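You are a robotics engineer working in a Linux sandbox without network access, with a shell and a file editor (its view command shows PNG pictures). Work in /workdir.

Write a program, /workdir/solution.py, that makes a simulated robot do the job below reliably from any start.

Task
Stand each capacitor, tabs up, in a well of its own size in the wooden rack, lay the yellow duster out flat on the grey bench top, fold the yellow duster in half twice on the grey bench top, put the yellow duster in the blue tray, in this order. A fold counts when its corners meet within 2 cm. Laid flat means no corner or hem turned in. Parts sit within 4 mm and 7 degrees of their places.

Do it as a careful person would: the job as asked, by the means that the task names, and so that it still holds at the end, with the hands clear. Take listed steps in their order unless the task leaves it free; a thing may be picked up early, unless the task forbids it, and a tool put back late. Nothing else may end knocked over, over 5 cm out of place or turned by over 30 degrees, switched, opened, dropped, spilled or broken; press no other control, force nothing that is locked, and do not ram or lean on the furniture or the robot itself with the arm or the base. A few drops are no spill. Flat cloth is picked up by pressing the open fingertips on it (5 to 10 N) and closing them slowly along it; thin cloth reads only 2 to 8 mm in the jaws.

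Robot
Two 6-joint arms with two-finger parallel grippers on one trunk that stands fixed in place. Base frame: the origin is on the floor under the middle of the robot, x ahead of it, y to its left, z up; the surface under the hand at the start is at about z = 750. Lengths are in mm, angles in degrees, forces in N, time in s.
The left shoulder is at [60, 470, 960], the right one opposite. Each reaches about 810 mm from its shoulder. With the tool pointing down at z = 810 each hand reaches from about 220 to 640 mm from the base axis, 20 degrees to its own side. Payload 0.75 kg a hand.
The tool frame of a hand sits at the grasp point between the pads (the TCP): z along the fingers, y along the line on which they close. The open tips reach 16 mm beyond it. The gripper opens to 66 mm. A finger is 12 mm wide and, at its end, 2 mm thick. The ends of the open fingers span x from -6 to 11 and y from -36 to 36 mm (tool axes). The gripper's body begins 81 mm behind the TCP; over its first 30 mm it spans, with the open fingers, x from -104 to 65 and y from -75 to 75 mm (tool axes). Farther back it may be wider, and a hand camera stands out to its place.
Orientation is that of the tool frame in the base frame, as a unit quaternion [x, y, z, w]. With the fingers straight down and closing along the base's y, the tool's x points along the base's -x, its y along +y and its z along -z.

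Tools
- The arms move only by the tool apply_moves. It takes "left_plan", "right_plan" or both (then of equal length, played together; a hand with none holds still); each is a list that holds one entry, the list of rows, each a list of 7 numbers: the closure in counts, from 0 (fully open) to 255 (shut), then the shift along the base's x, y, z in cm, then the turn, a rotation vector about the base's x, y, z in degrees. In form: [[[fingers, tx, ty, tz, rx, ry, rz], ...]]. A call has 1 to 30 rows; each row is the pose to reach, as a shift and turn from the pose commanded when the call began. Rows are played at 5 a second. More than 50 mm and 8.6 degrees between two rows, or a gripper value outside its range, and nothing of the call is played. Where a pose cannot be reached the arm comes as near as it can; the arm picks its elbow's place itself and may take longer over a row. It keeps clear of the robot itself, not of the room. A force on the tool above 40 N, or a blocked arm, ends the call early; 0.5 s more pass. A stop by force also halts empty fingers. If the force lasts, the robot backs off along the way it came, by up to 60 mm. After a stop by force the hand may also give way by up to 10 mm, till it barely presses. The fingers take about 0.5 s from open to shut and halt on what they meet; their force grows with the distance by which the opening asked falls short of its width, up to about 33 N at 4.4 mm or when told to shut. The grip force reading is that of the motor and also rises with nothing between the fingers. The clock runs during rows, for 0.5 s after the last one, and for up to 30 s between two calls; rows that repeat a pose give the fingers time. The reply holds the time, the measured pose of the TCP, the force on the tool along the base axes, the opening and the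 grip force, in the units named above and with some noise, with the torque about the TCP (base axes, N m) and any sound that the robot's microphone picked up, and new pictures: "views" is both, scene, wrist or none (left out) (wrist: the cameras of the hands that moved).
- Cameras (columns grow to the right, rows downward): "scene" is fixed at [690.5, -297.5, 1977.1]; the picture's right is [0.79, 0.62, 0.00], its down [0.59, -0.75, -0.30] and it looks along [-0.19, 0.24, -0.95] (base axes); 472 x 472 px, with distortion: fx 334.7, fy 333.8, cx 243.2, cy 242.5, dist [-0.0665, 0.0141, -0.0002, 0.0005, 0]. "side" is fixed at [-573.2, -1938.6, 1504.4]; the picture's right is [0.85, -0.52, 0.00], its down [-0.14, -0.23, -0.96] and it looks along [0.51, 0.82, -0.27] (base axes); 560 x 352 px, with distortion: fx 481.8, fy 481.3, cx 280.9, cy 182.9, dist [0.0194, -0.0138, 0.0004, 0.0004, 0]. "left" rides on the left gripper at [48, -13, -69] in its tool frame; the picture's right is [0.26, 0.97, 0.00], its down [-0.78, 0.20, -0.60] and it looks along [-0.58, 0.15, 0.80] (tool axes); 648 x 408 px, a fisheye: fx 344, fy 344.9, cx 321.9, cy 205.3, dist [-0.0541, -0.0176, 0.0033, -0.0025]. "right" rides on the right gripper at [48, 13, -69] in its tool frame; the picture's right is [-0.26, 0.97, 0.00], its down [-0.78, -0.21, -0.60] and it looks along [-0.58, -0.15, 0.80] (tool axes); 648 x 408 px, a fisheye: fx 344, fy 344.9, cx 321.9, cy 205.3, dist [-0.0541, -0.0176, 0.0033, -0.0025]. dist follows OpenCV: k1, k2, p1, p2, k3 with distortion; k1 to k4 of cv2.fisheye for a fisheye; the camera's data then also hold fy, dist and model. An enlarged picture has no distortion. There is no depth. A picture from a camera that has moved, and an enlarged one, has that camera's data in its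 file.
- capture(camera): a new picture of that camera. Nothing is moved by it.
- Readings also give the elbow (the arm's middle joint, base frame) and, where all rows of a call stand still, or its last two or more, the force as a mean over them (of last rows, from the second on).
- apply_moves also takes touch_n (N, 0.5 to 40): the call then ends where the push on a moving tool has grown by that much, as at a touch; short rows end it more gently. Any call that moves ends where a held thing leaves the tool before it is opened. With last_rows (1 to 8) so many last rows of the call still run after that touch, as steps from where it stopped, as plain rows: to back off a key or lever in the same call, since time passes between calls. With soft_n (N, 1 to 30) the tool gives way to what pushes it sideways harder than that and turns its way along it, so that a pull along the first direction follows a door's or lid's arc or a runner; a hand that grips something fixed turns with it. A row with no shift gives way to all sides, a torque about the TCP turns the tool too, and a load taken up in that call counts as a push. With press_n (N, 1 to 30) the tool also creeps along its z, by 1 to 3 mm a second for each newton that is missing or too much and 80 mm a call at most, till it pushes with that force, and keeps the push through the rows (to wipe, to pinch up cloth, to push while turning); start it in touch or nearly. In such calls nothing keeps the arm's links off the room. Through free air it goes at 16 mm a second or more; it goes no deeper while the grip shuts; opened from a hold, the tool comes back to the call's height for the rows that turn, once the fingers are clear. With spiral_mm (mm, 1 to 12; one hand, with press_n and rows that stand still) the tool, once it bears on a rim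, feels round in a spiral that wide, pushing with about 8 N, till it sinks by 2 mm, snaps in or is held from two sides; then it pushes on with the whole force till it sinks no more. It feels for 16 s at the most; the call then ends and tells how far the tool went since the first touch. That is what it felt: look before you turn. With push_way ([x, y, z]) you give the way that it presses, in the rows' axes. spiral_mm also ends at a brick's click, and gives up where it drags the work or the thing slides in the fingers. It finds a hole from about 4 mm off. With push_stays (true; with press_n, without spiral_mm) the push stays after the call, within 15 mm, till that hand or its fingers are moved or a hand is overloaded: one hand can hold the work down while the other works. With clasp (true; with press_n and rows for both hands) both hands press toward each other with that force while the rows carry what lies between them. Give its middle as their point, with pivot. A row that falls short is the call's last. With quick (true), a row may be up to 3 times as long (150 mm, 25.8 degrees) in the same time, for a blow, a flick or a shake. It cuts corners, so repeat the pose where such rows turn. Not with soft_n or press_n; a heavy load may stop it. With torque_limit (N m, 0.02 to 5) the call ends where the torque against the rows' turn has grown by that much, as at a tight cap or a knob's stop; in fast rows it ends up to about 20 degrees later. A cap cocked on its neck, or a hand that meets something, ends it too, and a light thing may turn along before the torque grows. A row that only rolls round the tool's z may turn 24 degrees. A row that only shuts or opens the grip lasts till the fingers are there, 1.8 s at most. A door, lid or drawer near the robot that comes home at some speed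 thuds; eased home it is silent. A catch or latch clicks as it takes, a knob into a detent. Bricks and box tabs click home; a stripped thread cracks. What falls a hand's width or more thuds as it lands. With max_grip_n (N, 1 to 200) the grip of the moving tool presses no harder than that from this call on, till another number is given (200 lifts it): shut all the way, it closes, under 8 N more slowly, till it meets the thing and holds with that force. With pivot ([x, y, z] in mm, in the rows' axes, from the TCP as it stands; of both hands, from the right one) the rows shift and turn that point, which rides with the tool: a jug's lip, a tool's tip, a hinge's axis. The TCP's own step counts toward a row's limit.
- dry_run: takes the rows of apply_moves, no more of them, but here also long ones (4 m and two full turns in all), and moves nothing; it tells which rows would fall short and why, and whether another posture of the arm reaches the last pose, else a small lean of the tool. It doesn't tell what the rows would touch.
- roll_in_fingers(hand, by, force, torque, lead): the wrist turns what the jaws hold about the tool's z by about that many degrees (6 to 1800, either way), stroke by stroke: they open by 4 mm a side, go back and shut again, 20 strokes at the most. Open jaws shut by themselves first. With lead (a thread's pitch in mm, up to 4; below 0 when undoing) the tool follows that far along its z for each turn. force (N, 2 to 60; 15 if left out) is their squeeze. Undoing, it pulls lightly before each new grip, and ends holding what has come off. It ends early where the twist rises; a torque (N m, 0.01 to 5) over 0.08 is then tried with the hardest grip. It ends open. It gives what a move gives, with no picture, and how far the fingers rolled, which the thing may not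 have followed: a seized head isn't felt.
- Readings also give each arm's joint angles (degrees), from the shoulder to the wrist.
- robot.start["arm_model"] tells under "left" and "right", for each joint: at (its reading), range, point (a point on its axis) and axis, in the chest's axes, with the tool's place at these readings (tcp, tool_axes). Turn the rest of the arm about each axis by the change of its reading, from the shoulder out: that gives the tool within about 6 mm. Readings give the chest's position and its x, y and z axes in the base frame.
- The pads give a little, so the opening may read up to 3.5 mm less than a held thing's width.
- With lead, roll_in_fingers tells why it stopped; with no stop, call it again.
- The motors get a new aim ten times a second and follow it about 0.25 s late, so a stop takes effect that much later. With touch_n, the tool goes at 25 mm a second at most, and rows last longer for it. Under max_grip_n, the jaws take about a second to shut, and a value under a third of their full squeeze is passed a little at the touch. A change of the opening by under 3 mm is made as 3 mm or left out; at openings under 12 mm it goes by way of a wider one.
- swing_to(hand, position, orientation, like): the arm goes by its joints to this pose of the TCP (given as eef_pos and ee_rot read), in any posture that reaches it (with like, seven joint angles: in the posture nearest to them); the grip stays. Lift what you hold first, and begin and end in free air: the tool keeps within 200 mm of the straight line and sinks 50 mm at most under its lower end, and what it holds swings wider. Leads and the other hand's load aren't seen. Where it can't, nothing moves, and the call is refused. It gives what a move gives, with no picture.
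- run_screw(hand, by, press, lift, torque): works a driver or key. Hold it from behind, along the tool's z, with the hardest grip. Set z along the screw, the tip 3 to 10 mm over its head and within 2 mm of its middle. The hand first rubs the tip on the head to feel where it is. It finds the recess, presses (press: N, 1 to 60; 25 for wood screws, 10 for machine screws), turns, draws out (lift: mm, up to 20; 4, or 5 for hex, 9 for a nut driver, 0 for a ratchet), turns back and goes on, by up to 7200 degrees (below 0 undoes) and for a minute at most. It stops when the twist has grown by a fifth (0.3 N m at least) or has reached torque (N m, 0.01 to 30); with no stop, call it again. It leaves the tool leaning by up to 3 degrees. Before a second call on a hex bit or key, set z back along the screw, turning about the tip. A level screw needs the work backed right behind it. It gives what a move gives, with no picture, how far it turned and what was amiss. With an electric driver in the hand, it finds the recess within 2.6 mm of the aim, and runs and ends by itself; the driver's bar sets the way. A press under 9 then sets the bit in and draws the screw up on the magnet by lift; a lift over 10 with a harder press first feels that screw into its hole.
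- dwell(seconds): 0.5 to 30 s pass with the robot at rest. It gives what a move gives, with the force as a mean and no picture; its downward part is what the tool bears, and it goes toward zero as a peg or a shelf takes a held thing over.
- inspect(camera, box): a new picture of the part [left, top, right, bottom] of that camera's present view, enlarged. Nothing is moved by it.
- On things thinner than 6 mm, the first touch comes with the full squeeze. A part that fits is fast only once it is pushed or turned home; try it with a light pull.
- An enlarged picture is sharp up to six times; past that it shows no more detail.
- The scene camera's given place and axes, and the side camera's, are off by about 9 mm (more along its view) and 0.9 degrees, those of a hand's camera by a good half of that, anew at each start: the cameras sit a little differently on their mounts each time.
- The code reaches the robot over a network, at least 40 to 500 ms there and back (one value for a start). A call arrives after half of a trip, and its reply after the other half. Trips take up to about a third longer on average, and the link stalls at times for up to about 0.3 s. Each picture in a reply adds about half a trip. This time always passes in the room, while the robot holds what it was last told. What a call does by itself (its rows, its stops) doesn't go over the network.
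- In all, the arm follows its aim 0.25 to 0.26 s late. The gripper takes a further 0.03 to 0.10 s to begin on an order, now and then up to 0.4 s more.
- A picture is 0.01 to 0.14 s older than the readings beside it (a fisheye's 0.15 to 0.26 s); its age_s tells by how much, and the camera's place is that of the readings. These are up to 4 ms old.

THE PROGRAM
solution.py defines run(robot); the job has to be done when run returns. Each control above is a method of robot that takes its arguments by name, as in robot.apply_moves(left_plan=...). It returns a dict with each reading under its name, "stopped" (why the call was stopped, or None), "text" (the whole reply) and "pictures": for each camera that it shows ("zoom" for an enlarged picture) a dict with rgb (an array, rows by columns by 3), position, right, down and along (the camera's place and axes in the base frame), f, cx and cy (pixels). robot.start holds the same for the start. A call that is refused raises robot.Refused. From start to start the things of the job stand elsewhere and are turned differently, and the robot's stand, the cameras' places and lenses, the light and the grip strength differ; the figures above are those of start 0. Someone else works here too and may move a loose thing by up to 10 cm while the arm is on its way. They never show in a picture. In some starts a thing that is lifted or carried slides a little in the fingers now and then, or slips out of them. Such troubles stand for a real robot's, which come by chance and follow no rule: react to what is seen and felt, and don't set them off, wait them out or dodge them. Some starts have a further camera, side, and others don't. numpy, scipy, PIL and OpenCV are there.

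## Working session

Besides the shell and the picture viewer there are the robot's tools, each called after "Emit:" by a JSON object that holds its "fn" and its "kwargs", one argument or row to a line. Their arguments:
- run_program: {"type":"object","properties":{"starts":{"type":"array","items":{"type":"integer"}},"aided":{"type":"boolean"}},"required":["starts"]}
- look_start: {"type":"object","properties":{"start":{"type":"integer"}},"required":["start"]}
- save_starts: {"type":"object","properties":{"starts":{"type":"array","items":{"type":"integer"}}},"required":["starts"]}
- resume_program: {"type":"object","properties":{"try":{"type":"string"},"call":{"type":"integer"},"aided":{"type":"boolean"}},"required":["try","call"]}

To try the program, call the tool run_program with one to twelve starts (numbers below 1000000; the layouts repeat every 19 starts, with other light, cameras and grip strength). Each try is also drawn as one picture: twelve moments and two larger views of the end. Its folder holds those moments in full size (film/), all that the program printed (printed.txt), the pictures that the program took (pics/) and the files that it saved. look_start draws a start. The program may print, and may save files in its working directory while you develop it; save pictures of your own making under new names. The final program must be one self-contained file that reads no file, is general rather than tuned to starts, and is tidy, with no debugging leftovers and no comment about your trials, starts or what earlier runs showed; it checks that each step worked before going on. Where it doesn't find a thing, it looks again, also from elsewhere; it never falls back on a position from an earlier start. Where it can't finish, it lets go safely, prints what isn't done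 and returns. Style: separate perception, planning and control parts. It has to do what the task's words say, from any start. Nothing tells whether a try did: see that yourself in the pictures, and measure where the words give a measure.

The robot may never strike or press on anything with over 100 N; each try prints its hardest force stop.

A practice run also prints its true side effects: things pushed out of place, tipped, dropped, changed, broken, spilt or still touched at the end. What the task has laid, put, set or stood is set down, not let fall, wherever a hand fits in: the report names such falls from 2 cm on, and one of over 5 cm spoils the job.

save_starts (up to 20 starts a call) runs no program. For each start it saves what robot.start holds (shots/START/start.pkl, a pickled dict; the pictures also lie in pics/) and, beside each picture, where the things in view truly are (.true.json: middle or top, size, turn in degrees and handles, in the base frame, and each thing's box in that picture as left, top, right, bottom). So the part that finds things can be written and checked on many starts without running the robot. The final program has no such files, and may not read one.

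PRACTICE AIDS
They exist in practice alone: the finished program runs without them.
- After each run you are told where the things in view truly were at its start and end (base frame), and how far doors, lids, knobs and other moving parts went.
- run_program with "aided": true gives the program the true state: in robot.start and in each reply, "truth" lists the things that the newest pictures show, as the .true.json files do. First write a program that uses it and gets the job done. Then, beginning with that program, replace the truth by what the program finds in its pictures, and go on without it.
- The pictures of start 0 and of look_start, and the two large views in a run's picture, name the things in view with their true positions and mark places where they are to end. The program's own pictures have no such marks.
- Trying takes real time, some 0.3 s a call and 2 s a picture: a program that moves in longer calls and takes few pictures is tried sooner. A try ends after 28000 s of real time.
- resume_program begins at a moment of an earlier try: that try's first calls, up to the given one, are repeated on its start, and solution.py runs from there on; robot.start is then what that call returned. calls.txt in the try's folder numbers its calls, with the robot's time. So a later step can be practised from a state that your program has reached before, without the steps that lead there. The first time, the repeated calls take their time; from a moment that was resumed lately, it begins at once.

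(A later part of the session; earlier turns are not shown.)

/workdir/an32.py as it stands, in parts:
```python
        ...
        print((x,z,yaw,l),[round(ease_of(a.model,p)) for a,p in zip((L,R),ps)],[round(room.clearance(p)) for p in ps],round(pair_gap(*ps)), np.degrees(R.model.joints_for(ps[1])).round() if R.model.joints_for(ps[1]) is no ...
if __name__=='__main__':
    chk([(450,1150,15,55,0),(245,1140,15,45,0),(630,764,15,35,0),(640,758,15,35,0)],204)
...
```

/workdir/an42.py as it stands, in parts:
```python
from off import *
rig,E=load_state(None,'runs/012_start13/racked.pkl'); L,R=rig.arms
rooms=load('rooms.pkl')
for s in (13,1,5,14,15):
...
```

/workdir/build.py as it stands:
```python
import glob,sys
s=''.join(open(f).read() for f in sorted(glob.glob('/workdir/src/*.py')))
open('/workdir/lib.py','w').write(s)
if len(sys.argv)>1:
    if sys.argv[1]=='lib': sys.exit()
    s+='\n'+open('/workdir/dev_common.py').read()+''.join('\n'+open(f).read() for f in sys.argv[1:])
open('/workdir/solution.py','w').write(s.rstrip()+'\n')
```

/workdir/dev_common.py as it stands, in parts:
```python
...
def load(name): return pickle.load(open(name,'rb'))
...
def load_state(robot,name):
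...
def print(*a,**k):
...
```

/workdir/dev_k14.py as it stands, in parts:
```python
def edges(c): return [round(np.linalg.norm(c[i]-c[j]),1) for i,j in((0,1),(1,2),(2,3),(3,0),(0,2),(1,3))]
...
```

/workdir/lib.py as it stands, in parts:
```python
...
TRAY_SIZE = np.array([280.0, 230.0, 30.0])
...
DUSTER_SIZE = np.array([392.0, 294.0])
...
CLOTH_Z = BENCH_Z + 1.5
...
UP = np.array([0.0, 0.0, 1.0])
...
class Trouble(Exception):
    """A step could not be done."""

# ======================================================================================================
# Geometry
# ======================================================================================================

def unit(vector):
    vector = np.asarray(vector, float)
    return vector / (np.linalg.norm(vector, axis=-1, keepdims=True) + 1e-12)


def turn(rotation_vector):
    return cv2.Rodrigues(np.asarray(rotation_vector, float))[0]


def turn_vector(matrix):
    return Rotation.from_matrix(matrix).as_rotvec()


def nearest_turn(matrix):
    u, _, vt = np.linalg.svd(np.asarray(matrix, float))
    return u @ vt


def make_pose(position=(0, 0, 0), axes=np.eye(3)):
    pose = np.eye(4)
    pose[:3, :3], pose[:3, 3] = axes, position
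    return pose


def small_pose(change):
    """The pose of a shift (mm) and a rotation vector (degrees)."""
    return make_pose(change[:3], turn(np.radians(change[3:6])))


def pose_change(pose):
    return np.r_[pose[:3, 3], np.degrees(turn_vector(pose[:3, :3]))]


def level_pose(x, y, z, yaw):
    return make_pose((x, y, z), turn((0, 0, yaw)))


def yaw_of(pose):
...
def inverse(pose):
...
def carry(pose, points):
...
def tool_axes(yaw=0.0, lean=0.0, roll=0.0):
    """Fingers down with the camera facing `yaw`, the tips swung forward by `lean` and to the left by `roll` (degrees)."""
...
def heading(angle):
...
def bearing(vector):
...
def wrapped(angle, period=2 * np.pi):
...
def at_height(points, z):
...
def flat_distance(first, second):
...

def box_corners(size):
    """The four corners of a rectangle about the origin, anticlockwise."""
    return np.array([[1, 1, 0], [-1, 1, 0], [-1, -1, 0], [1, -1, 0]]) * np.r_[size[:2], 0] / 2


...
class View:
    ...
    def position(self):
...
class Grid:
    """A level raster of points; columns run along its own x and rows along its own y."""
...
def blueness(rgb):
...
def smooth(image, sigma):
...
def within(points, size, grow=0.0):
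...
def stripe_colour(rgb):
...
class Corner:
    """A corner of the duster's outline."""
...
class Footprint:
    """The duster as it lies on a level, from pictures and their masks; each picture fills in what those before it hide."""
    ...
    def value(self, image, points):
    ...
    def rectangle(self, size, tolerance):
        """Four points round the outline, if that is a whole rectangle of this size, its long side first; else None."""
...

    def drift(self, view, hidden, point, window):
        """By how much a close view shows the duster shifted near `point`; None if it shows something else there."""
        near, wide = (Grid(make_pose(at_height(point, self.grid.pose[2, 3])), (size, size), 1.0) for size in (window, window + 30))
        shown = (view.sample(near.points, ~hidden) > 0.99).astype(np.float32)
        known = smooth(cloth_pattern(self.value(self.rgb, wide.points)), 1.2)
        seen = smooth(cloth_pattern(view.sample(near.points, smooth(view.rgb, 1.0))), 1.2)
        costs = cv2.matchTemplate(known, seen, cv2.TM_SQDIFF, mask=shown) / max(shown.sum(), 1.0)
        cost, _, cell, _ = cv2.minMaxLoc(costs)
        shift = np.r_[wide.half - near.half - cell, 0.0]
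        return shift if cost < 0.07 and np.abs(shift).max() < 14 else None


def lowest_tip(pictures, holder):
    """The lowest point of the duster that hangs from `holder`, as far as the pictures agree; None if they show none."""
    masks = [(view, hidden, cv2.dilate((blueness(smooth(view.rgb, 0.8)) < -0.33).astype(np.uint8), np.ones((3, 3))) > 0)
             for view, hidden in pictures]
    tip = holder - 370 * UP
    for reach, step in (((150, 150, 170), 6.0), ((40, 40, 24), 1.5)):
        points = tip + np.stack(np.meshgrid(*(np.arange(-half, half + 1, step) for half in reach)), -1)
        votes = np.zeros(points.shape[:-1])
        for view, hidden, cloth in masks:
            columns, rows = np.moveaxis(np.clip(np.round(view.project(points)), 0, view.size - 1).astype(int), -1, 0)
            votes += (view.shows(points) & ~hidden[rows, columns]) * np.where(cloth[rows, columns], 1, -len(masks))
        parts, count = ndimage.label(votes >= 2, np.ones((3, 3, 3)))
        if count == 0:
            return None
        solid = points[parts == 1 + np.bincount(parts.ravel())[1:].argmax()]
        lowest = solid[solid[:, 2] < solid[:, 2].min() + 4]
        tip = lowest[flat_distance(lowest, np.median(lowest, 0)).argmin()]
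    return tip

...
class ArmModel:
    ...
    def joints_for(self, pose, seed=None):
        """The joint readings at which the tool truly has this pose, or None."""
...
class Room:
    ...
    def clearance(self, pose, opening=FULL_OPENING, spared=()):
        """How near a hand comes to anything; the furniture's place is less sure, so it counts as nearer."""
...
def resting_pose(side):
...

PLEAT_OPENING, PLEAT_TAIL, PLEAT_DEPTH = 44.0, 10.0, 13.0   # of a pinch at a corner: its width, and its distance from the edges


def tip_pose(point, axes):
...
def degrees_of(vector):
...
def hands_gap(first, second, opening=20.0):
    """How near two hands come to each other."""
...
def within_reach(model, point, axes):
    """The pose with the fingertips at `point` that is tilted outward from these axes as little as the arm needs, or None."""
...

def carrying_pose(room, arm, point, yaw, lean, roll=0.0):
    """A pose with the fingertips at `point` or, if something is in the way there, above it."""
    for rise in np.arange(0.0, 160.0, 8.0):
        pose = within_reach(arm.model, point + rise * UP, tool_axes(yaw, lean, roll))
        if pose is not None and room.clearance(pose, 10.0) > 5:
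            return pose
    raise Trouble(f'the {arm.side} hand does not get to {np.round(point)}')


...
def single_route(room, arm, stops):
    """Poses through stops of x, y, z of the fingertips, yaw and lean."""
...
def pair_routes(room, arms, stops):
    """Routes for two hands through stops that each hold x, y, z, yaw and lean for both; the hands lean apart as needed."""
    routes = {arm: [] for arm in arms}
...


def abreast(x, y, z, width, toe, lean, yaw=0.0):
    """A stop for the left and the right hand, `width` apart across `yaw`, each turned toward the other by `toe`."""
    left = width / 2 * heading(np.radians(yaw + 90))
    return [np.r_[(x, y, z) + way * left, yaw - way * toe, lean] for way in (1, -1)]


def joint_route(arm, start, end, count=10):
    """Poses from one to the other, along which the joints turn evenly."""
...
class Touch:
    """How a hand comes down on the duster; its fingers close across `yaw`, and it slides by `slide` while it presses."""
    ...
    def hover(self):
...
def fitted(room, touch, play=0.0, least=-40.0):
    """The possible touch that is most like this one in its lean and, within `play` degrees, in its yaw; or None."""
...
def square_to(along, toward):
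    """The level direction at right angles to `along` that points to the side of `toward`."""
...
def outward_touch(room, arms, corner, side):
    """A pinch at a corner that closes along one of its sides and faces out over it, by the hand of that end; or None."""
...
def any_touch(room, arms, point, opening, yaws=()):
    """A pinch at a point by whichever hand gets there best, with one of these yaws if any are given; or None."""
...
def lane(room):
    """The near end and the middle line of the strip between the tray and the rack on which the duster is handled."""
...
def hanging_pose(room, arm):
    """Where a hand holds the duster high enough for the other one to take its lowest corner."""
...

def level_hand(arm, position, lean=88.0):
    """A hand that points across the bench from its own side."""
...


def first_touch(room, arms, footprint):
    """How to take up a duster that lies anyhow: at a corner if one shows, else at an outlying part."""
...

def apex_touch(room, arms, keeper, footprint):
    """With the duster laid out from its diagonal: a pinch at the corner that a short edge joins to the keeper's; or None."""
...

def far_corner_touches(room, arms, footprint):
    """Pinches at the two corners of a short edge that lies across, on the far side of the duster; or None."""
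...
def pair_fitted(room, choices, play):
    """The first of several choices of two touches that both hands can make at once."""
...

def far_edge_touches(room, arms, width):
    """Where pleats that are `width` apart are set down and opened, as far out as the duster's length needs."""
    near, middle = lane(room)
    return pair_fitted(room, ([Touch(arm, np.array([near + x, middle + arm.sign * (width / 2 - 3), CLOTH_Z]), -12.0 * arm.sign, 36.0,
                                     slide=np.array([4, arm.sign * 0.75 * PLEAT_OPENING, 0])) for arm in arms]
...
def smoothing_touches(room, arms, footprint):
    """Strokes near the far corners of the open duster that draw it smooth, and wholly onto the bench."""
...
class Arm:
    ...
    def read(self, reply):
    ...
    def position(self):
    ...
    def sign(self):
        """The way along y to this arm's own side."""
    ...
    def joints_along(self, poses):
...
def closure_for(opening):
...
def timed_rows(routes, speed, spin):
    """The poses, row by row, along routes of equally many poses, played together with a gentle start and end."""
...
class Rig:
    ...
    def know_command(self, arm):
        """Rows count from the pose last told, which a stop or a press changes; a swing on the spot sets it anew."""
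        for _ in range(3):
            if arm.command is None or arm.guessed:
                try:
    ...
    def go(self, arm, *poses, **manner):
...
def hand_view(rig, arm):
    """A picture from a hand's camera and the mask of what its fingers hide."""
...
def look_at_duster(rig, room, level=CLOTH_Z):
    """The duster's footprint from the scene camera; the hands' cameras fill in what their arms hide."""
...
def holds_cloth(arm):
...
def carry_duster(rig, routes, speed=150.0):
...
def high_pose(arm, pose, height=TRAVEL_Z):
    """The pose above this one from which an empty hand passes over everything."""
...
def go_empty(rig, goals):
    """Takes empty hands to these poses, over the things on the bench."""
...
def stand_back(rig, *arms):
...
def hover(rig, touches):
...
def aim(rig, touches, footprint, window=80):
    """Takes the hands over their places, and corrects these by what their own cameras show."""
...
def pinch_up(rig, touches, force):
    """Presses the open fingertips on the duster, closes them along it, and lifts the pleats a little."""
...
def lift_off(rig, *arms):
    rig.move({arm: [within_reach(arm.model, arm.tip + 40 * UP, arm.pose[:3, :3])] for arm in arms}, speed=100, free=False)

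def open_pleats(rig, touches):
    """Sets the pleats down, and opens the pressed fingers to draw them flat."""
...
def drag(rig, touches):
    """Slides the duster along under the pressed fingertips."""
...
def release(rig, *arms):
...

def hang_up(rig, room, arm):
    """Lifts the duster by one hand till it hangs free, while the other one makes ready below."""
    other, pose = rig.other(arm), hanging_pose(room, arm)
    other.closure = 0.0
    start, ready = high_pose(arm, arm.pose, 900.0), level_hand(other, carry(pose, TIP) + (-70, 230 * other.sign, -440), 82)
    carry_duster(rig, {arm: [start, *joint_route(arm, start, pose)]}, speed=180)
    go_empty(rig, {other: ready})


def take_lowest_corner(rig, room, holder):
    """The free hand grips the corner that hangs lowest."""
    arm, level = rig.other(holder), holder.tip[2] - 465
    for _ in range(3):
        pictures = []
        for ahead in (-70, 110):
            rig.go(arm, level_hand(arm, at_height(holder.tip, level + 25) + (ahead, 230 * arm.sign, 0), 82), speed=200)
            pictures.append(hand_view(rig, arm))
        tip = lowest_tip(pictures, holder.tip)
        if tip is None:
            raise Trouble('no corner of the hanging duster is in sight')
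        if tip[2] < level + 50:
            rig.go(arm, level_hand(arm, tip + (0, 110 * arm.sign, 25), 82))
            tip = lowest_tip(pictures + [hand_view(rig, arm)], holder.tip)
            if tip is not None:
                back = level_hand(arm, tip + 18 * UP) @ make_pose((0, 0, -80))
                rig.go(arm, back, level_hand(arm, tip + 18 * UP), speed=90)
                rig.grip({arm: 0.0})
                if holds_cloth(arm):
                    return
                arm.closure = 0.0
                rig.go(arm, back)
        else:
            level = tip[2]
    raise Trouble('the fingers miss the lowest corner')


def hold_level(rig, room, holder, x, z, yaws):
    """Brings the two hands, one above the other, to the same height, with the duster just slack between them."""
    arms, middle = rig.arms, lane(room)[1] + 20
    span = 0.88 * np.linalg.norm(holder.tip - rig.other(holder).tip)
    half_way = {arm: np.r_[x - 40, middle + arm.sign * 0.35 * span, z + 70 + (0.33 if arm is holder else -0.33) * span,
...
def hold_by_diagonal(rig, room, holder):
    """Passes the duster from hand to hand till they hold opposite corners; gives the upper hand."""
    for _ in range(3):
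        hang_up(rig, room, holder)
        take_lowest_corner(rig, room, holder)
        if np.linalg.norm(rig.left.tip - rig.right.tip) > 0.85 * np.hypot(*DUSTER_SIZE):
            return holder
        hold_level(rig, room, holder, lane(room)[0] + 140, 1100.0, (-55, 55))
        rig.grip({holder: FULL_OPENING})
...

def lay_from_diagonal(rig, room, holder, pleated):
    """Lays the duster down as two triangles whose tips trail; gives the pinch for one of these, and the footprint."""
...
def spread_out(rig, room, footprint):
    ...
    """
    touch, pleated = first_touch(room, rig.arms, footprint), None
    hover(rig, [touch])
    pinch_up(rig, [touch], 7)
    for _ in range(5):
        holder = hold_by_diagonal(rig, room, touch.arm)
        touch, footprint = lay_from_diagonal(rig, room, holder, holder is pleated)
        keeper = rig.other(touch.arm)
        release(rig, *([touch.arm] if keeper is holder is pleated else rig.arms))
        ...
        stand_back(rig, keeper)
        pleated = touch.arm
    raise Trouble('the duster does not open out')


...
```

```bash
cd /workdir && python3 - <<'E'
import re
p='src/e_duster.py'; s=open(p).read()
i=s.index('def lowest_tip(')
s=s[:i]+'''def lowest_ray(view, hidden, near):
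    """The direction in which a camera lower down sees the lowest point of the duster that hangs about `near`; or None."""
    cloth = (blueness(smooth(view.rgb, 0.8)) < -0.22) & ~hidden
    parts, _ = ndimage.label(cloth)
    rays = view.rays(np.argwhere(cloth & (np.bincount(parts.ravel())[parts] > 40))[:, ::-1])
    points = passing(view.position, rays, near)
    fits = (flat_distance(points, near) < 110) & (points[:, 2] > view.position[2])
    return rays[fits][points[fits, 2].argmin()] if fits.any() else None
'''
s=s.replace('''    def drift(self, view,''','''    def frame(self):
        """The pose and the size of the least rectangle round the duster; its x is the side that points most ahead."""
        (x, y), size, angle = cv2.minAreaRect(self.points[:, :2].astype(np.float32))
        pose = level_pose(x, y, self.grid.pose[2, 3], wrapped(np.radians(angle), np.pi / 2))
        return pose, np.ptp(carry(inverse(pose), self.points), axis=0)[:2]

    def chord(self, point, way):
        """The two points at which the line through `point` leaves the duster, the one behind first."""
        strip = Grid(level_pose(*point, bearing(way)), (900, 16), 1.0)
        along = strip.local[0, self.value(self.cloth, strip.points).mean(0) > 0.5, 0]
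        if len(along) == 0:
            raise Trouble('the duster is not whole in the picture')
        return point + np.outer(along[[0, -1]], way)

    def halving_points(self, way, insets):
        """The line that halves the duster across `way`: its points this far inside the right edge and the left one."""
        across = np.cross(UP, way)
        ends = self.chord(self.frame()[0][:3, 3], across)
        return [self.chord(end + (inset + 10) * inward, way).mean(0) - 10 * inward
                for end, inset, inward in zip(ends, insets, (across, -across))]

    def follows(self, point, way):
        """How well the stripes round `point` run along and across `way`, from -1 to 1."""
        patch = Grid(level_pose(*point, bearing(way)), (70, 70), 1.0)
        across, along = np.gradient(smooth(self.value(stripe_colour(self.rgb), patch.points), 1.5))
        slopes = along + 1j * across
        return np.cos(np.angle(np.sum(slopes ** 4 / (np.abs(slopes) ** 2 + 1e-9))))

    def drift(self, view,''')
open(p,'w').write(s)

p='src/b_geometry.py'; s=open(p).read()
s=s.replace('''def box_corners(size):''','''def passing(origin, rays, point):
    """Where rays from `origin` come nearest to the plumb line through `point`."""
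    level = rays[..., :2]
    return origin + rays * (level @ (point - origin)[:2] / (np.sum(level ** 2, -1) + 1e-9))[..., None]


def crossing(origins, rays):
    """The point nearest to two rays, and by how much they miss each other."""
    lengths = np.linalg.lstsq(np.array([rays[0], -rays[1]]).T, origins[1] - origins[0], rcond=None)[0]
    points = np.array(origins) + lengths[:, None] * rays
    return points.mean(0), np.linalg.norm(points[0] - points[1])


def box_corners(size):''')
open(p,'w').write(s)

p='src/gb_duster_plans.py'; s=open(p).read()
s=s.replace('''of a pinch at a corner: its width, and its distance from the edges
''','''of a pinch at a corner: its width, and its distance from the edges
EDGE_SPAN = DUSTER_SIZE[1] - 2 * (PLEAT_TAIL + PLEAT_OPENING) + 6   # between two such pinches on a short edge
''')
s=s.replace('''def carrying_pose(room, arm, point, yaw, lean, roll=0.0):
    """A pose with the fingertips at `point` or, if something is in the way there, above it."""
    for rise in np.arange(0.0, 160.0, 8.0):
        pose = within_reach(arm.model, point + rise * UP, tool_axes(yaw, lean, roll))
''','''def carrying_pose(room, arm, point, yaw, lean, tilt=0.0):
    """A pose with the fingertips at `point` or, if something is in the way there, above it; `tilt` swings them to the left."""
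    axes = turn(np.radians(tilt) * heading(np.radians(yaw))) @ tool_axes(yaw, lean)
    for rise in np.arange(0.0, 160.0, 4.0):
        pose = within_reach(arm.model, point + rise * UP, axes)
''')
s=s.replace('''through stops that each hold x, y, z, yaw and lean for both;''','''through stops that each hold x, y, z, yaw, lean and perhaps tilt for both;''')
s=s.replace('''def abreast(x, y, z, width, toe, lean, yaw=0.0):
    """A stop for the left and the right hand, `width` apart across `yaw`, each turned toward the other by `toe`."""
    left = width / 2 * heading(np.radians(yaw + 90))
    return [np.r_[(x, y, z) + way * left, yaw - way * toe, lean] for way in (1, -1)]
''','''def abreast(x, y, z, lean, yaw=0.0):
    """A stop for the left and the right hand that hold a short edge across `yaw`."""
    left = EDGE_SPAN / 2 * heading(np.radians(yaw + 90))
    return [np.r_[(x, y, z) + way * left, yaw - 12 * way, lean] for way in (1, -1)]
''')
i=s.index('def level_hand('); j=s.index('def first_touch(')
s=s[:i]+'''def level_hand(arm, point, distance=0.0, yaw=95.0):
    """A hand that points across the bench from its own side, at a point so far ahead of its TCP."""
    return make_pose(point, tool_axes(-yaw * arm.sign, 88)) @ make_pose((0, 0, -distance))


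'''+s[j:]
i=s.index('def apex_touch('); j=s.index('def far_corner_touches(')
s=s[:i]+'''def apex_touch(room, arms, footprint, keeper):
    """With the duster laid out from its diagonal: a pinch at one of its two tips; or None.

    It is the tip that a short edge joins to the keeper's corner, or with no keeper the one that lies on top.
    """
    tips = []
    for arm, corner, side in itertools.product(arms, footprint.corners(), (0, 1)):
        way, short, long = at_height(arm.tip - corner.point, 0.0), corner.sides[side], corner.sides[1 - side]
        if corner.likeness > 0.4 and 170 < np.linalg.norm(way) < 305 and unit(way) @ short > 0.93:
            touch = outward_touch(room, arms, corner, side)
            if touch is not None and touch.arm is not arm:
                tips.append((3 * (arm is keeper) + footprint.follows(corner.point + 55 * short + 150 * long, long), touch))
    return max(tips, key=lambda tip: tip[0], default=(0, None))[1]


'''+s[j:]
s=s.replace('''def far_edge_touches(room, arms, width):
    """Where pleats that are `width` apart are set down and opened, as far out as the duster's length needs."""''','''def far_edge_touches(room, arms):
    """Where the pleats on a short edge are set down and opened, as far out as the duster's length needs."""''').replace('(width / 2 - 3)','(EDGE_SPAN / 2 - 3)')
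s+='''

def first_fold_touches(room, arms, footprint):
    """Pinches at the middles of the long edges."""
    right, left = footprint.halving_points(footprint.frame()[0][:3, 0], (13, 13))
    yaw = degrees_of(left - right)
    return pair_fitted(room, ([Touch(arms[0], left, yaw - 180, 12.0, 50.0), Touch(arms[1], right, yaw, lean, 50.0)]
                              for lean in (12.0, 24.0)), 0)


def second_fold_touches(room, arms, footprint):
    """Pinches through both layers, at the middle of the first crease and at that of the open edge."""
    far, near = footprint.halving_points(footprint.frame()[0][:3, 1], (17, 15))
    yaw = degrees_of(far - near)
    return pair_fitted(room, ([Touch(arms[0], far, yaw, 3.0, 60.0), Touch(arms[1], near, yaw, lean, 60.0)]
                              for lean in (22.0, 26.0, 30.0, 34.0)), 0)


def crease_routes(room, touches, travel, path):
    """Routes for the hands that hold a crease which is to be laid down in the direction `travel`.

    Each stop of the path has x, y and z of the crease's middle, and how far each hand's fingers are tilted back.
    """
    arms = [touch.arm for touch in touches]
    between = arms[0].tip - arms[1].tip
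    along = square_to(travel, between)
    half, swing = (np.linalg.norm(between) / 2 + 2) * along, np.degrees(wrapped(bearing(along) - bearing(between)))
    backs = [-np.sign(heading(np.radians(touch.yaw + 90)) @ travel) for touch in touches]
    return pair_routes(room, arms, [[np.r_[stop[:3] + way * half, touch.yaw + swing, touch.lean, back * tilt]
                                     for touch, way, back, tilt in zip(touches, (1, -1), backs, stop[3:])] for stop in np.array(path, float)])


def crease_touch(room, arm, footprint):
    """A grip round the middle of the folded duster's right edge."""
    pose, _ = footprint.frame()
    point = footprint.chord(pose[:3, 3], pose[:3, 1])[0] + 11 * pose[:3, 1]
    touch = fitted(room, Touch(arm, point, degrees_of(pose[:3, 0]), 5.0, 30.0))
    if touch is None:
        raise Trouble('the folded duster is out of reach')
    return touch


def tray_route(room, arm):
    """The way on which the folded duster is drawn by its right edge over the tray's rim, and let down inside."""
    turned = wrapped(yaw_of(room.tray), np.pi / 2)
    half = np.abs(carry(level_pose(0, 0, 0, yaw_of(room.tray) - turned), TRAY_SIZE / 2))[1]
    tray, yaw = level_pose(*room.tray[:2, 3], 0.0, turned), degrees_of(arm.pose[:3, 1]) - 90
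    stops = [np.r_[carry(tray, stop), np.degrees(turned), 5] for stop in
             ((-10, half + 25, 815), (0, half - 25, 815), (0, 30, 790), (0, -75, 768))]
    return single_route(room, arm, [np.r_[arm.tip + (10, -20, 25), yaw, 5]] + stops)
'''
open(p,'w').write(s)

p='src/l_spreading.py'; s=open(p).read()
s=s.replace('''    rig.move({arm: [within_reach(arm.model, arm.tip + 40 * UP, arm.pose[:3, :3])] for arm in arms}, speed=100, free=False)''',
'''    rig.move({arm: [within_reach(arm.model, arm.tip + 22 * (UP - arm.pose[:3, 2]), arm.pose[:3, :3])] for arm in arms},
             speed=100, free=False)''')
i=s.index('def hang_up('); j=s.index('def hold_level(')
s=s[:i]+'''def hang_up(rig, room, arm):
    """Lifts the duster by one hand till it hangs free, while the other one makes ready below."""
    other, pose = rig.other(arm), hanging_pose(room, arm)
    other.closure = 0.0
    start = high_pose(arm, arm.pose, 900.0)
    carry_duster(rig, {arm: [start, *joint_route(arm, start, pose)]}, speed=180)
    go_empty(rig, {other: level_hand(other, arm.tip - 450 * UP, 230)})


def find_lowest_corner(rig, holder):
    """The free hand looks at the hanging duster from the side; gives its lowest point."""
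    def sight(near):
        view, hidden = hand_view(rig, arm)
        ray = lowest_ray(view, hidden, near)
        if ray is None:
            raise Trouble('the hanging duster is not in sight')
        return view.position, ray

    arm = rig.other(holder)
    tip = passing(*sight(holder.tip), holder.tip)
    for yaws in ((110, 72), (80, 115), (105, 65)):
        sights = []
        for yaw in yaws:
            rig.go(arm, level_hand(arm, tip - 15 * UP, 165, yaw), speed=200)
            sights.append(sight(tip))
        point, miss = crossing(*zip(*sights))
        step = np.linalg.norm(point - tip)
        if miss < 7 and step < 70:
            return point
        tip = tip + (point - tip) * min(1.0, 60 / step)
    return tip


def take_lowest_corner(rig, holder):
    """The free hand grips the corner that hangs lowest."""
    arm = rig.other(holder)
    for _ in range(3):
        point = find_lowest_corner(rig, holder) + 18 * UP
        rig.go(arm, level_hand(arm, point, 100), level_hand(arm, point), speed=90)
        rig.grip({arm: 0.0})
        if holds_cloth(arm):
            return
        arm.closure = 0.0
        rig.go(arm, level_hand(arm, point, 100), level_hand(arm, holder.tip - 450 * UP, 230))
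    raise Trouble('the fingers miss the lowest corner')


'''+s[j:]
s=s.replace('span = 0.88 * np','span = 0.93 * np').replace('take_lowest_corner(rig, room, holder)','take_lowest_corner(rig, holder)')
s=s.replace('''    for _ in range(3):
        hang_up(rig, room, holder)''','''    for _ in range(5):
        hang_up(rig, room, holder)''')
i=s.index('def lay_from_diagonal(')
s=s[:i]+'''def lay_from_diagonal(rig, room, holder, keeper):
    """Lays the duster down as two triangles whose tips trail; gives the pinch for one of these, and the footprint."""
    near, middle = lane(room)
    yaws = [(10 if arm is keeper else -55) * arm.sign for arm in rig.arms]
    span = hold_level(rig, room, holder, near + 220, 1060.0, yaws)
    right = middle - (215 if keeper is rig.left else 190)
    path = ((220, 1060, 35), (310, 1010, 35), (290, 950, 30), (190, 880, 20), (90, 815, 10), (20, 775, 5))
    carry_duster(rig, pair_routes(room, rig.arms, [
        [(near + x, right + (arm is rig.left) * span, z, yaw, lean) for arm, yaw in zip(rig.arms, yaws)] for x, z, lean in path]))
    footprint = look_at_duster(rig, room)
    touch = apex_touch(room, rig.arms, footprint, keeper)
    if touch is None:
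        raise Trouble('no third corner of the duster lies open')
    return touch, footprint


def raise_edge(rig, room):
    """Lifts the duster by the short edge between the hands till it hangs free."""
    (near, middle), (left, right) = lane(room), rig.arms
    centre, yaw = (left.tip + right.tip) / 2, degrees_of(left.tip - right.tip) - 90
    start = [np.r_[arm.tip + 30 * UP, degrees_of(arm.pose[:3, 1]) - 90, 25] for arm in rig.arms]
    stops = [start, abreast(*centre[:2], 880, 35, 0.7 * yaw), abreast(near + 140, middle, 1060, 55, 0.1 * yaw),
             abreast(near + 12, middle, 1150, 70)]
    carry_duster(rig, pair_routes(room, rig.arms, stops))


def lay_away(rig, room):
    """Lays the hanging duster out away from the robot, after a stroke over the bench that unrolls its free corners."""
    near, middle = lane(room)

    def along(*path):
        return pair_routes(room, rig.arms, [abreast(near + x, middle, z, lean) for x, z, lean in path])

    carry_duster(rig, along((12, 1150, 70), (30, 1110, 70), (110, 1050, 70), (330, 1030, 70), (300, 1100, 72), (240, 1150, 72), (12, 1150, 70)), 200)
    touches = far_edge_touches(room, rig.arms)
    end = touches[0].point[0] - near
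    carry_duster(rig, along((12, 1150, 70), (22, 1118, 70), (52, 1080, 70), (end - 170, 945, 60), (end - 45, 810, 42), (end - 10, 775, 38)), 130)
    open_pleats(rig, touches)
    stand_back(rig)
    drag(rig, smoothing_touches(room, rig.arms, look_at_duster(rig, room)))


def take_by_short_edge(rig, room, footprint):
    """Gets from any heap to a pleat in each hand, at the two ends of a short edge.

    Only a pleat that was pinched on a flat corner lets that corner lie flat again, so it takes two such.
    """
    touch, pleated = first_touch(room, rig.arms, footprint), None
    hover(rig, [touch])
    pinch_up(rig, [touch], 7)
    for _ in range(5):
        holder = hold_by_diagonal(rig, room, touch.arm)
        keeper = holder if holder is pleated is touch.arm and holder.grips == grips else None
        touch, footprint = lay_from_diagonal(rig, room, holder, keeper)
        other = rig.other(touch.arm)
        release(rig, *([touch.arm] if other is keeper else rig.arms))
        if other is not keeper:
            stand_back(rig, other)
        aim(rig, [touch], footprint)
        pinch_up(rig, [touch], 7)
        if other is keeper:
            return
        pleated = touch.arm
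    raise Trouble('the duster does not open out')


def put_down(rig, room):
    """Lets the duster down on the bench anyhow, if a hand holds it, and takes the hands back."""
    holder = max(filter(holds_cloth, rig.arms), key=lambda arm: arm.tip[2], default=None)
    others = [arm for arm in rig.arms if arm is not holder]
    rig.grip({arm: max(arm.opening, 45.0) for arm in others})
    for arm in others:
        stand_back(rig, arm)
    if holder is not None:
        (near, middle), sign = lane(room), holder.sign
        route = single_route(room, holder, [(near + 190, middle - 50 * sign, 1230, -50 * sign, 60), (near + 50, middle + 90 * sign, 775, -50 * sign, 10)])
        start = high_pose(holder, holder.pose, 900.0)
        rig.move({holder: [start, *joint_route(holder, start, route[0]), *route]}, free=False)
        release(rig, holder)
        stand_back(rig, holder)


def lies_flat(footprint):
    """Whether the duster lies open along the lane, with no corner or hem turned in."""
    points = footprint.rectangle(DUSTER_SIZE, 10)
    return points is not None and abs(unit(points[1] - points[0])[0]) > 0.96


def lay_out_flat(rig, room):
    """Lays the duster out flat on the bench; gives its footprint."""
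    for attempt in range(7):
        try:
            stand_back(rig)
            footprint = look_at_duster(rig, room)
            if lies_flat(footprint):
                return footprint
            touches = far_corner_touches(room, rig.arms, footprint) if attempt % 3 else None
            if touches is None:
                take_by_short_edge(rig, room, footprint)
            else:
                aim(rig, touches, footprint)
                pinch_up(rig, touches, 7)
            raise_edge(rig, room)
            lay_away(rig, room)
        except Trouble as trouble:
            print(f'Taking the duster up anew: {trouble}.')
            put_down(rig, room)
    raise Trouble('the duster does not lie flat')
'''
# the keeper is valid only while the pleat has not been let go
s=s.replace('''    """Passes the duster from hand to hand till they hold opposite corners; gives the upper hand."""
    for _ in range(5):''','''    """Passes the duster from hand to hand till they hold opposite corners; gives the upper hand, and how often it was passed."""
    for passes in range(5):''').replace('''np.hypot(*DUSTER_SIZE):
            return holder
''','''np.hypot(*DUSTER_SIZE):
            return holder, passes
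''')
s=s.replace('''    touch, pleated = first_touch(room, rig.arms, footprint), None
    hover(rig, [touch])
    pinch_up(rig, [touch], 7)
    for _ in range(5):
        holder = hold_by_diagonal(rig, room, touch.arm)
        keeper = holder if holder is pleated is touch.arm and holder.grips == grips else None
''','''    touch = first_touch(room, rig.arms, footprint)
    hover(rig, [touch])
    pinch_up(rig, [touch], 7)
    for lays in range(5):
        holder, passes = hold_by_diagonal(rig, room, touch.arm)
        keeper = holder if lays > 0 and passes == 0 else None
''').replace('''            return
        pleated = touch.arm
''','''            return
''')
open(p,'w').write(s)
open('src/m_folding.py','w').write('''

# ======================================================================================================
# The job: folding the duster, and putting it away
# ======================================================================================================

AHEAD, RIGHT = np.array([1.0, 0.0, 0.0]), np.array([0.0, -1.0, 0.0])


def fold_away(rig, room, footprint):
    """Lifts the duster by the middles of its long edges, and lays the halves down together, away from the robot."""
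    touches = first_fold_touches(room, rig.arms, footprint)
    aim(rig, touches, footprint)
    pinch_up(rig, touches, 7)
    x, y = (rig.left.tip[0] + rig.right.tip[0]) / 2, lane(room)[1]
    carry_duster(rig, crease_routes(room, touches, AHEAD, [(x, y, 790, 0, 0), (x - 10, y, 860, 0, 0), (x - 60, y, 950, 0, 0), (268, y, 955, 0, 0)]), 110)
    carry_duster(rig, crease_routes(room, touches, AHEAD, [(x, y, z, tilt, tilt) for x, z, tilt in FIRST_LAY]), 110)
    release(rig, *rig.arms)


def fold_rightward(rig, room, footprint):
    """Lifts the halved duster by the middles of its crease and its open edge, and lays it down toward the tray."""
    touches = second_fold_touches(room, rig.arms, footprint)
    aim(rig, touches, footprint)
    pinch_up(rig, touches, 9)
    (x, y, _), middle = (rig.left.tip + rig.right.tip) / 2, lane(room)[1]
    carry_duster(rig, crease_routes(room, touches, RIGHT, [(x, y, 790, 0, 0), (x, y + 5, 830, 0, 0), (x, y + 30, 915, 0, 10), (x, middle + 125, 910, 10, 40)]), 110)
    carry_duster(rig, crease_routes(room, touches, RIGHT, [(x, middle + aside, *rest) for aside, *rest in SECOND_LAY]), 100)
    release(rig, *rig.arms)


FIRST_LAY = ((268, 955, 0), (270, 945, 30), (288, 918, 40), (326, 885, 40), (419, 800, 30), (451, 770, 22), (459, 765, 20))
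SECOND_LAY = ((125, 910, 10, 40), (125, 905, 15, 55), (110, 875, 12, 55), (70, 840, 5, 55), (17, 800, 0, 45), (-17, 774, 0, 32), (-25, 767, 0, 28))


def draw_into_tray(rig, room):
    arm = rig.right
    footprint = look_at_duster(rig, room, CLOTH_Z + 7)
    touch = crease_touch(room, arm, footprint)
    aim(rig, [touch], footprint)
    pinch_up(rig, [touch], 9)
    carry_duster(rig, {arm: tray_route(room, arm)}, 110)
    rig.grip({arm: 20.0})
    lift_off(rig, arm)
''')
E
python3 build.py lib && cat > an41.py <<'E'
# dry run of the cloth plans with a fake robot that follows perfectly
from off import *
import lib
rig,E=load_state(None,'runs/012_start13/racked.pkl'); L,R=rig.arms
rooms=load('rooms.pkl')
class Fake(Rig):
    def know_command(s,a): pass
    def move(s,routes,speed=160,spin=36,free=True):
        arms=list(routes); timed=timed_rows([[a.pose]+list(routes[a]) for a in arms],speed,spin)
        tr=[a.joints_along(p) for a,p in zip(arms,timed)]
        s.t+=len(timed[0])*.2+.9
        for k in range(len(timed[0])):
            for a,t in zip(arms,tr): a.joints=t[k]
            for a in arms:
                c=s.room.clearance(a.pose,a.opening if a.closure<250 else 5)
                if c<s.worst[0]: s.worst=(round(c),s.tag,a.side,a.tip.round())
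                pit=np.degrees(a.joints[4])
                if pit<s.pitch[0]: s.pitch=(round(pit),s.tag,a.side)
            g=hands_gap(L.pose,R.pose)
            if g<s.gap[0]: s.gap=(round(g),s.tag)
            if s.show and k%s.show==0: print('    ',s.tag,*[(a.tip.round(),a.pose[:3,2].round(2)) for a in s.arms],round(g))
    def press(s,routes,f,openings=None):
        for a in routes:
            a.joints=a.joints_along(routes[a])[-1]
            if openings is not None: a.closure=closure_for(openings[-1]); a.opening=max(2,openings[-1])
        s.t+=2; return {'stopped':None}
    def grip(s,o,rows=1):
        for a in o: a.closure=closure_for(o[a]); a.opening=max(2,o[a])
rig.__class__=Fake; rig.show=0
def tag(t): rig.tag=t
def fake_view(rig,a):
    class V: position=(a.pose@a.model.seat)[:3,3]
    return V,None
lib.hand_view=fake_view
def rect(x,y,size,yaw=0):
    fp=Footprint.__new__(Footprint); fp.grid=Grid(make_pose((x,y,751.5)),(480,420),1.0)
    fp.cloth=within(carry(inverse(level_pose(x,y,0,np.radians(yaw))),fp.grid.points),np.array(size,float)); fp.drift=lambda *a:np.zeros(3); return fp
def start(room):
    rig.room=room; rig.worst=(99,); rig.gap=(999,); rig.pitch=(99,); rig.t=0
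    for a in rig.arms: a.joints=a.model.joints_for(resting_pose(a.side)); a.closure=0; a.opening=66
def ts(t): return (t.arm.side[0],t.point[:2].round(),round(t.yaw),round(t.lean))
def dry(room,holder,keep=True,apex='near'):
    start(room); near,mid=lane(room); dx=room.bench[0,3]-600
    tag('first'); t=any_touch(room,[holder],np.array([389+dx,125 if holder is L else 0,751.5]),40.)
    hover(rig,[t]); pinch_up(rig,[t],7); tag('hang'); hang_up(rig,room,holder); tag('low')
    lib.lowest_ray=lambda v,h,n:unit(holder.tip+(-30,40,-450)-v.position)
    take_lowest_corner(rig,holder); tag('diag')
    class FP:
        follows=lambda *a:0; drift=lambda *a:np.zeros(3)
        def corners(s):
            k=holder if apex=='near' else rig.other(holder); p=at_height(k.tip+(195,-k.sign*125,0),751.5); a=unit(at_height(k.tip-p,0))
            return [Corner(p,np.array([a,square_to(a,np.array([0,-k.sign,0.]))]),1,0)]
    lib.look_at_duster=lambda *a:FP()
    t,fp=lay_from_diagonal(rig,room,holder,holder if keep else None)
    tag('apex'); release(rig,t.arm)
    if not keep: release(rig,rig.other(t.arm)); stand_back(rig,rig.other(t.arm))
    aim(rig,[t],fp); pinch_up(rig,[t],7)
    if keep:
        lib.look_at_duster=lambda *a:rect(near+200,mid,DUSTER_SIZE)
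        tag('raise'); raise_edge(rig,room); tag('lay'); lay_away(rig,room); tag('back'); stand_back(rig)
    else: tag('down'); put_down(rig,room)
    return ts(t),rig.worst,rig.gap,rig.pitch,round(rig.t)
def folds(room,yaw=0):
    start(room); near,mid=lane(room); out=[]
    fp=rect(near+208,mid,DUSTER_SIZE,yaw); out+=map(ts,first_fold_touches(room,rig.arms,fp))
    tag('f1'); fold_away(rig,room,fp); stand_back(rig)
    fp=rect(376,mid,(194,294),yaw); out+=map(ts,second_fold_touches(room,rig.arms,fp))
    tag('f2'); fold_rightward(rig,room,fp); stand_back(rig)
    lib.look_at_duster=lambda *a:rect(376,mid+35,(194,140),yaw)
    tag('tray'); draw_into_tray(rig,room); stand_back(rig)
    return out,rig.worst,rig.gap,rig.pitch,round(rig.t)
if __name__=='__main__':
  if 'f' in sys.argv:
    for s in (13,1,5,11,14,15,16):
        try: print(s,*folds(rooms[s]))
        except Trouble as e: print(s,'TROUBLE',rig.tag,e)
  else:
   for s,args in [(s,(L,)) for s in (13,1,11,15)]+[(s,a) for s in (1,11) for a in ((R,),(L,False,'far'),(L,False))]:
    try: print(s,args[0].side,args[1:],*dry(rooms[s],*args))
    except Trouble as e: print(s,args[0].side,args[1:],'TROUBLE',rig.tag,e)
E
(time python3 an41.py) 2>&1 | sed 's/array//g; s/  */ /g' & (python3 an41.py f 2>&1 | sed 's/array//g; s/  */ /g' > /tmp/f.txt); wait; cat /tmp/f.txt
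```

```text
13 left () ('r', ([ 441., 99.]), 57, 35) (7, 'lay', 'right', ([ 615., -101., 761.])) (47, 'lay') (25, 'lay', 'left') 101
1 left () ('r', ([ 441., 99.]), 57, 35) (-3, 'lay', 'left', ([ 614., 150., 761.])) (33, 'lay') (25, 'lay', 'left') 101
11 left () TROUBLE low the right arm does not reach [ 296. -126. 917.]
15 left () ('r', ([ 441., 99.]), 57, 35) (4, 'lay', 'left', ([ 637., 151., 761.])) (47, 'lay') (25, 'lay', 'left') 101
1 right () ('l', ([441., -47.]), -57, 20) (-3, 'lay', 'left', ([ 614., 150., 761.])) (33, 'lay') (25, 'lay', 'left') 101
1 left (False, 'far') ('l', ([441., -47.]), -57, 20) (9, 'diag', 'right', ([ 293., -166., 782.])) (202, 'apex') (31, 'diag', 'left') 74
1 left (False,) ('r', ([ 441., 124.]), 57, 44) (9, 'diag', 'right', ([ 293., -166., 782.])) (202, 'apex') (17, 'apex', 'right') 74
11 right () TROUBLE low the left arm does not reach [ 284. 147. 926.]
11 left (False, 'far') TROUBLE low the right arm does not reach [ 296. -126. 917.]
11 left (False,) TROUBLE low the right arm does not reach [ 296. -126. 917.]

real	0m17.197s
user	0m16.362s
sys	0m0.094s
13 TROUBLE f2 the right arm does not reach [ 291. 136. 914.]
1 TROUBLE f2 the right arm does not reach [ 291. 136. 914.]
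5 TROUBLE f2 the right arm does not reach [ 291. 136. 914.]
11 TROUBLE f2 the right arm does not reach [ 291. 136. 914.]
14 TROUBLE f2 the right arm does not reach [ 291. 136. 914.]
15 TROUBLE f2 the right arm does not reach [ 291. 136. 914.]
16 TROUBLE f2 the right arm does not reach [ 291. 136. 914.]
```

```bash
cd /workdir && cat > an45.py <<'E'
from off import *
rig,E=load_state(None,'runs/012_start13/racked.pkl'); L,R=rig.arms
def J(a,p):
    j=a.model.joints_for(p); return '   --    ' if j is None else '%4.0f/%4.0f'%(np.degrees(j[4]),np.degrees(j[3]))
for y,z in((150,905),(95,840),(40,800),(0,770)):
  print(y,z)
  for lean in(22,10,0):
    print('  lean',lean,*[J(R,tip_pose((297,y,z),turn((np.radians(t),0,0))@tool_axes(0,lean))) for t in(0,20,30,40,50,60,70)])
for a in(L,R):
  for x,y in((340,70),(340,-40),(400,20),(460,70),(460,-40)):
    print(a.side,x,y,*[J(a,level_hand(a,np.array([x,y,915.]),165,w)) for w in(60,70,80,90,100,110,120,130)])
E
python3 an45.py
```

```text
150 905
  lean 22    --       65/ -15   45/ -16   28/ -19   12/ -32    6/-138   20/-171
  lean 10    --       74/  -0   50/   4   32/  12   17/  32   11/  98   22/ 142
  lean 0    --        --       59/  17   42/  28   29/  48   25/  83   30/ 115
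95 840
  lean 22   80/ -19   43/ -19   27/ -23   12/ -38    7/-137   21/-172   36/-178
  lean 10    --       48/   0   32/   7   17/  26   10/  93   21/ 139   36/ 152
  lean 0    --       56/  13   41/  23   29/  43   24/  77   29/ 110   40/ 129
40 800
  lean 22   61/ -22   30/ -26   16/ -37    6/-111   18/-169   33/ 181   48/ 178
  lean 10   67/  -8   35/   1   20/  14    9/  67   17/ 132   32/ 147   47/ 153
  lean 0   74/   2   43/  16   30/  33   23/  63   26/ 100   36/ 122   49/ 132
0 770
  lean 22   51/ -24   22/ -34    9/ -68   12/-156   27/-177   43/ 178   58/ 175
  lean 10   56/  -9   25/   3   12/  28   11/ 113   25/ 142   40/ 149   56/ 152
  lean 0   63/   2   35/  20   25/  44   22/  81   30/ 111   42/ 126   56/ 133
left 340 70   92/ 157   86/ 126   84/ 106   86/  92   90/  82   96/  76  103/  71  112/  69
left 340 -40   77/-181   76/ 152   76/ 129   77/ 111   81/  97   87/  87   95/  80  104/  78
left 400 20   79/ 156   78/ 131   78/ 112   82/  98   87/  87   94/  80  103/  76  113/  80
left 460 70   78/ 136   78/ 116   81/ 100   86/  89   93/  81  101/  77  111/  78    --    
left 460 -40   68/ 156   69/ 134   71/ 115   76/ 100   83/  90   92/  83    --        --    
right 340 70   72/-171   72/ 163   72/ 139   74/ 120   78/ 106   84/  95   92/  88  101/  86
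right 340 -40   86/ 171   83/ 141   81/ 119   83/ 104   87/  93   93/  85  100/  80  109/  78
right 400 20   73/ 169   73/ 145   74/ 124   78/ 109   83/  97   90/  89   99/  85    --    
right 460 70   63/ 166   65/ 144   68/ 124   73/ 109   80/  98   88/  91    --        --    
right 460 -40   74/ 148   75/ 127   77/ 111   82/  98   89/  90   97/  85  107/  85    --    
```

```bash
cd /workdir && python3 - <<'E'
p='src/gb_duster_plans.py'; s=open(p).read()
s=s.replace('''    Each stop of the path has x, y and z of the crease's middle, and how far each hand's fingers are tilted back.
''','''    A stop of the path has x, y and z of the crease's middle, how far each hand's fingers are tilted back, and the share
    of their lean that the hands keep.
''').replace('''touch.yaw + swing, touch.lean, back * tilt]
                                     for touch, way, back, tilt in zip(touches, (1, -1), backs, stop[3:])] for stop in np.array(path, float)])''',
'''touch.yaw + swing, touch.lean * stop[5], back * tilt]
                                     for touch, way, back, tilt in zip(touches, (1, -1), backs, stop[3:5])] for stop in np.array(path, float)])''')
s=s.replace('''    near, middle = lane(room)
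    return tip_pose((near + 135, middle + 25 * (arm.sign - 0.6), 1380.0)''','''    return tip_pose((395.0, lane(room)[1] + 25 * (arm.sign - 0.6), 1380.0)''')
open(p,'w').write(s)
p='src/l_spreading.py'; s=open(p).read()
s=s.replace('((110, 72), (80, 115), (105, 65))','((112, 80), (82, 114), (110, 78))')
open(p,'w').write(s)
p='src/m_folding.py'; s=open(p).read()
i=s.index('def fold_away'); j=s.index('def draw_into_tray')
s=s[:i]+'''FIRST_HANG = 268.0
FIRST_LAY = ((0, 955, 0), (2, 945, 30), (20, 918, 40), (58, 885, 40), (151, 800, 30), (183, 770, 22), (191, 765, 20))
SECOND_LAY = ((125, 910, 0, 30, 1), (125, 907, 5, 42, 0.45), (125, 905, 10, 55, 0), (110, 875, 10, 58, 0), (70, 840, 5, 58, 0),
              (17, 800, 0, 55, 0), (-17, 774, 0, 50, 0), (-25, 768, 0, 48, 0))


def fold_away(rig, room, footprint):
    """Lifts the duster by the middles of its long edges, and lays the halves down together, away from the robot."""
    touches = first_fold_touches(room, rig.arms, footprint)
    aim(rig, touches, footprint)
    pinch_up(rig, touches, 7)
    x, y = (rig.left.tip[0] + rig.right.tip[0]) / 2, lane(room)[1]
    rise = [(x, 790), (x - 10, 860), (x - 60, 950), (FIRST_HANG, 955)]
    carry_duster(rig, crease_routes(room, touches, AHEAD, [(x, y, z, 0, 0, 1) for x, z in rise]), 110)
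    carry_duster(rig, crease_routes(room, touches, AHEAD, [(FIRST_HANG + x, y, z, tilt, tilt, 1) for x, z, tilt in FIRST_LAY]), 110)
    release(rig, *rig.arms)


def fold_rightward(rig, room, footprint):
    """Lifts the halved duster by the middles of its crease and its open edge, and lays it down toward the tray."""
    touches = second_fold_touches(room, rig.arms, footprint)
    aim(rig, touches, footprint)
    pinch_up(rig, touches, 9)
    (x, y, _), middle = (rig.left.tip + rig.right.tip) / 2, lane(room)[1]
    path = [(x, middle + aside, *rest) for aside, *rest in SECOND_LAY]
    carry_duster(rig, crease_routes(room, touches, RIGHT, [(x, y, 790, 0, 0, 1), (x, y + 5, 830, 0, 5, 1), (x, y + 30, 915, 0, 15, 1), *path[:3]]), 110)
    carry_duster(rig, crease_routes(room, touches, RIGHT, path[2:]), 100)
    release(rig, *rig.arms)


'''+s[j:]
open(p,'w').write(s)
E
python3 build.py lib; (python3 an41.py 2>&1 | sed 's/array//g; s/  */ /g') & (python3 an41.py f 2>&1 | sed 's/array//g; s/  */ /g' > /tmp/f.txt); wait; cat /tmp/f.txt
```

```text
13 left () ('r', ([ 441., 99.]), 57, 35) (7, 'lay', 'right', ([ 615., -101., 761.])) (47, 'lay') (25, 'lay', 'left') 101
1 left () ('r', ([ 441., 99.]), 57, 35) (-3, 'lay', 'left', ([ 614., 150., 761.])) (33, 'lay') (25, 'lay', 'left') 101
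11 left () ('r', ([ 417., 99.]), 57, 29) (7, 'diag', 'right', ([ 256., -191., 787.])) (47, 'lay') (25, 'lay', 'left') 100
15 left () ('r', ([ 441., 99.]), 57, 35) (4, 'lay', 'left', ([ 637., 151., 761.])) (47, 'lay') (25, 'lay', 'left') 101
1 right () ('l', ([441., -47.]), -57, 20) (-3, 'lay', 'left', ([ 614., 150., 761.])) (33, 'lay') (25, 'lay', 'left') 101
1 left (False, 'far') ('l', ([441., -47.]), -57, 20) (9, 'diag', 'right', ([ 293., -166., 782.])) (202, 'apex') (31, 'diag', 'left') 74
1 left (False,) ('r', ([ 441., 124.]), 57, 44) (9, 'diag', 'right', ([ 293., -166., 782.])) (202, 'apex') (17, 'apex', 'right') 73
11 right () ('l', ([417., -47.]), -57, 20) (7, 'diag', 'left', ([ 256., 240., 779.])) (47, 'lay') (25, 'lay', 'left') 100
11 left (False, 'far') ('l', ([417., -47.]), -57, 20) (7, 'diag', 'right', ([ 256., -166., 787.])) (202, 'apex') (30, 'diag', 'left') 73
11 left (False,) ('r', ([ 417., 124.]), 57, 38) (7, 'diag', 'right', ([ 256., -166., 787.])) (202, 'diag') (27, 'apex', 'right') 73
13 [('l', ([ 468., 157.]), -90, 12), ('r', ([ 468., -109.]), 90, 12), ('l', ([ 455., 24.]), 0, 9), ('r', ([ 295., 24.]), 0, 22)] (6, 'tray', 'right', ([ 450., -250., 787.])) (17, 'f2') (24, 'f2', 'right') 82
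1 [('l', ([ 468., 157.]), -90, -18), ('r', ([ 468., -109.]), 90, 12), ('l', ([ 455., 24.]), 0, 9), ('r', ([ 295., 24.]), 0, 22)] (6, 'f1', 'left', ([ 468., 162., 756.])) (13, 'f1') (24, 'f2', 'right') 83
5 [('l', ([ 468., 157.]), -90, 12), ('r', ([ 468., -109.]), 90, 12), ('l', ([ 455., 24.]), 0, 9), ('r', ([ 295., 24.]), 0, 22)] (6, 'tray', 'right', ([ 450., -250., 787.])) (17, 'f2') (24, 'f2', 'right') 82
11 [('l', ([ 444., 157.]), -90, 12), ('r', ([ 444., -109.]), 90, 12), ('l', ([ 455., 24.]), 0, 9), ('r', ([ 295., 24.]), 0, 22)] (4, 'f2', 'right', ([296., -1., 768.])) (17, 'f2') (24, 'f2', 'right') 82
14 [('l', ([ 468., 157.]), -90, 12), ('r', ([ 468., -109.]), 90, 12), ('l', ([ 455., 24.]), 0, 9), ('r', ([ 295., 24.]), 0, 22)] (6, 'tray', 'right', ([ 450., -250., 787.])) (17, 'f2') (24, 'f2', 'right') 82
15 [('l', ([ 468., 157.]), -90, 12), ('r', ([ 468., -109.]), 90, 12), ('l', ([ 455., 24.]), 0, 9), ('r', ([ 295., 24.]), 0, 22)] (6, 'tray', 'right', ([ 450., -250., 787.])) (17, 'f2') (24, 'f2', 'right') 82
16 [('l', ([ 444., 157.]), -90, 12), ('r', ([ 444., -109.]), 90, 12), ('l', ([ 455., 24.]), 0, 9), ('r', ([ 295., 24.]), 0, 22)] (4, 'f2', 'right', ([296., -1., 768.])) (17, 'f2') (24, 'f2', 'right') 82
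```

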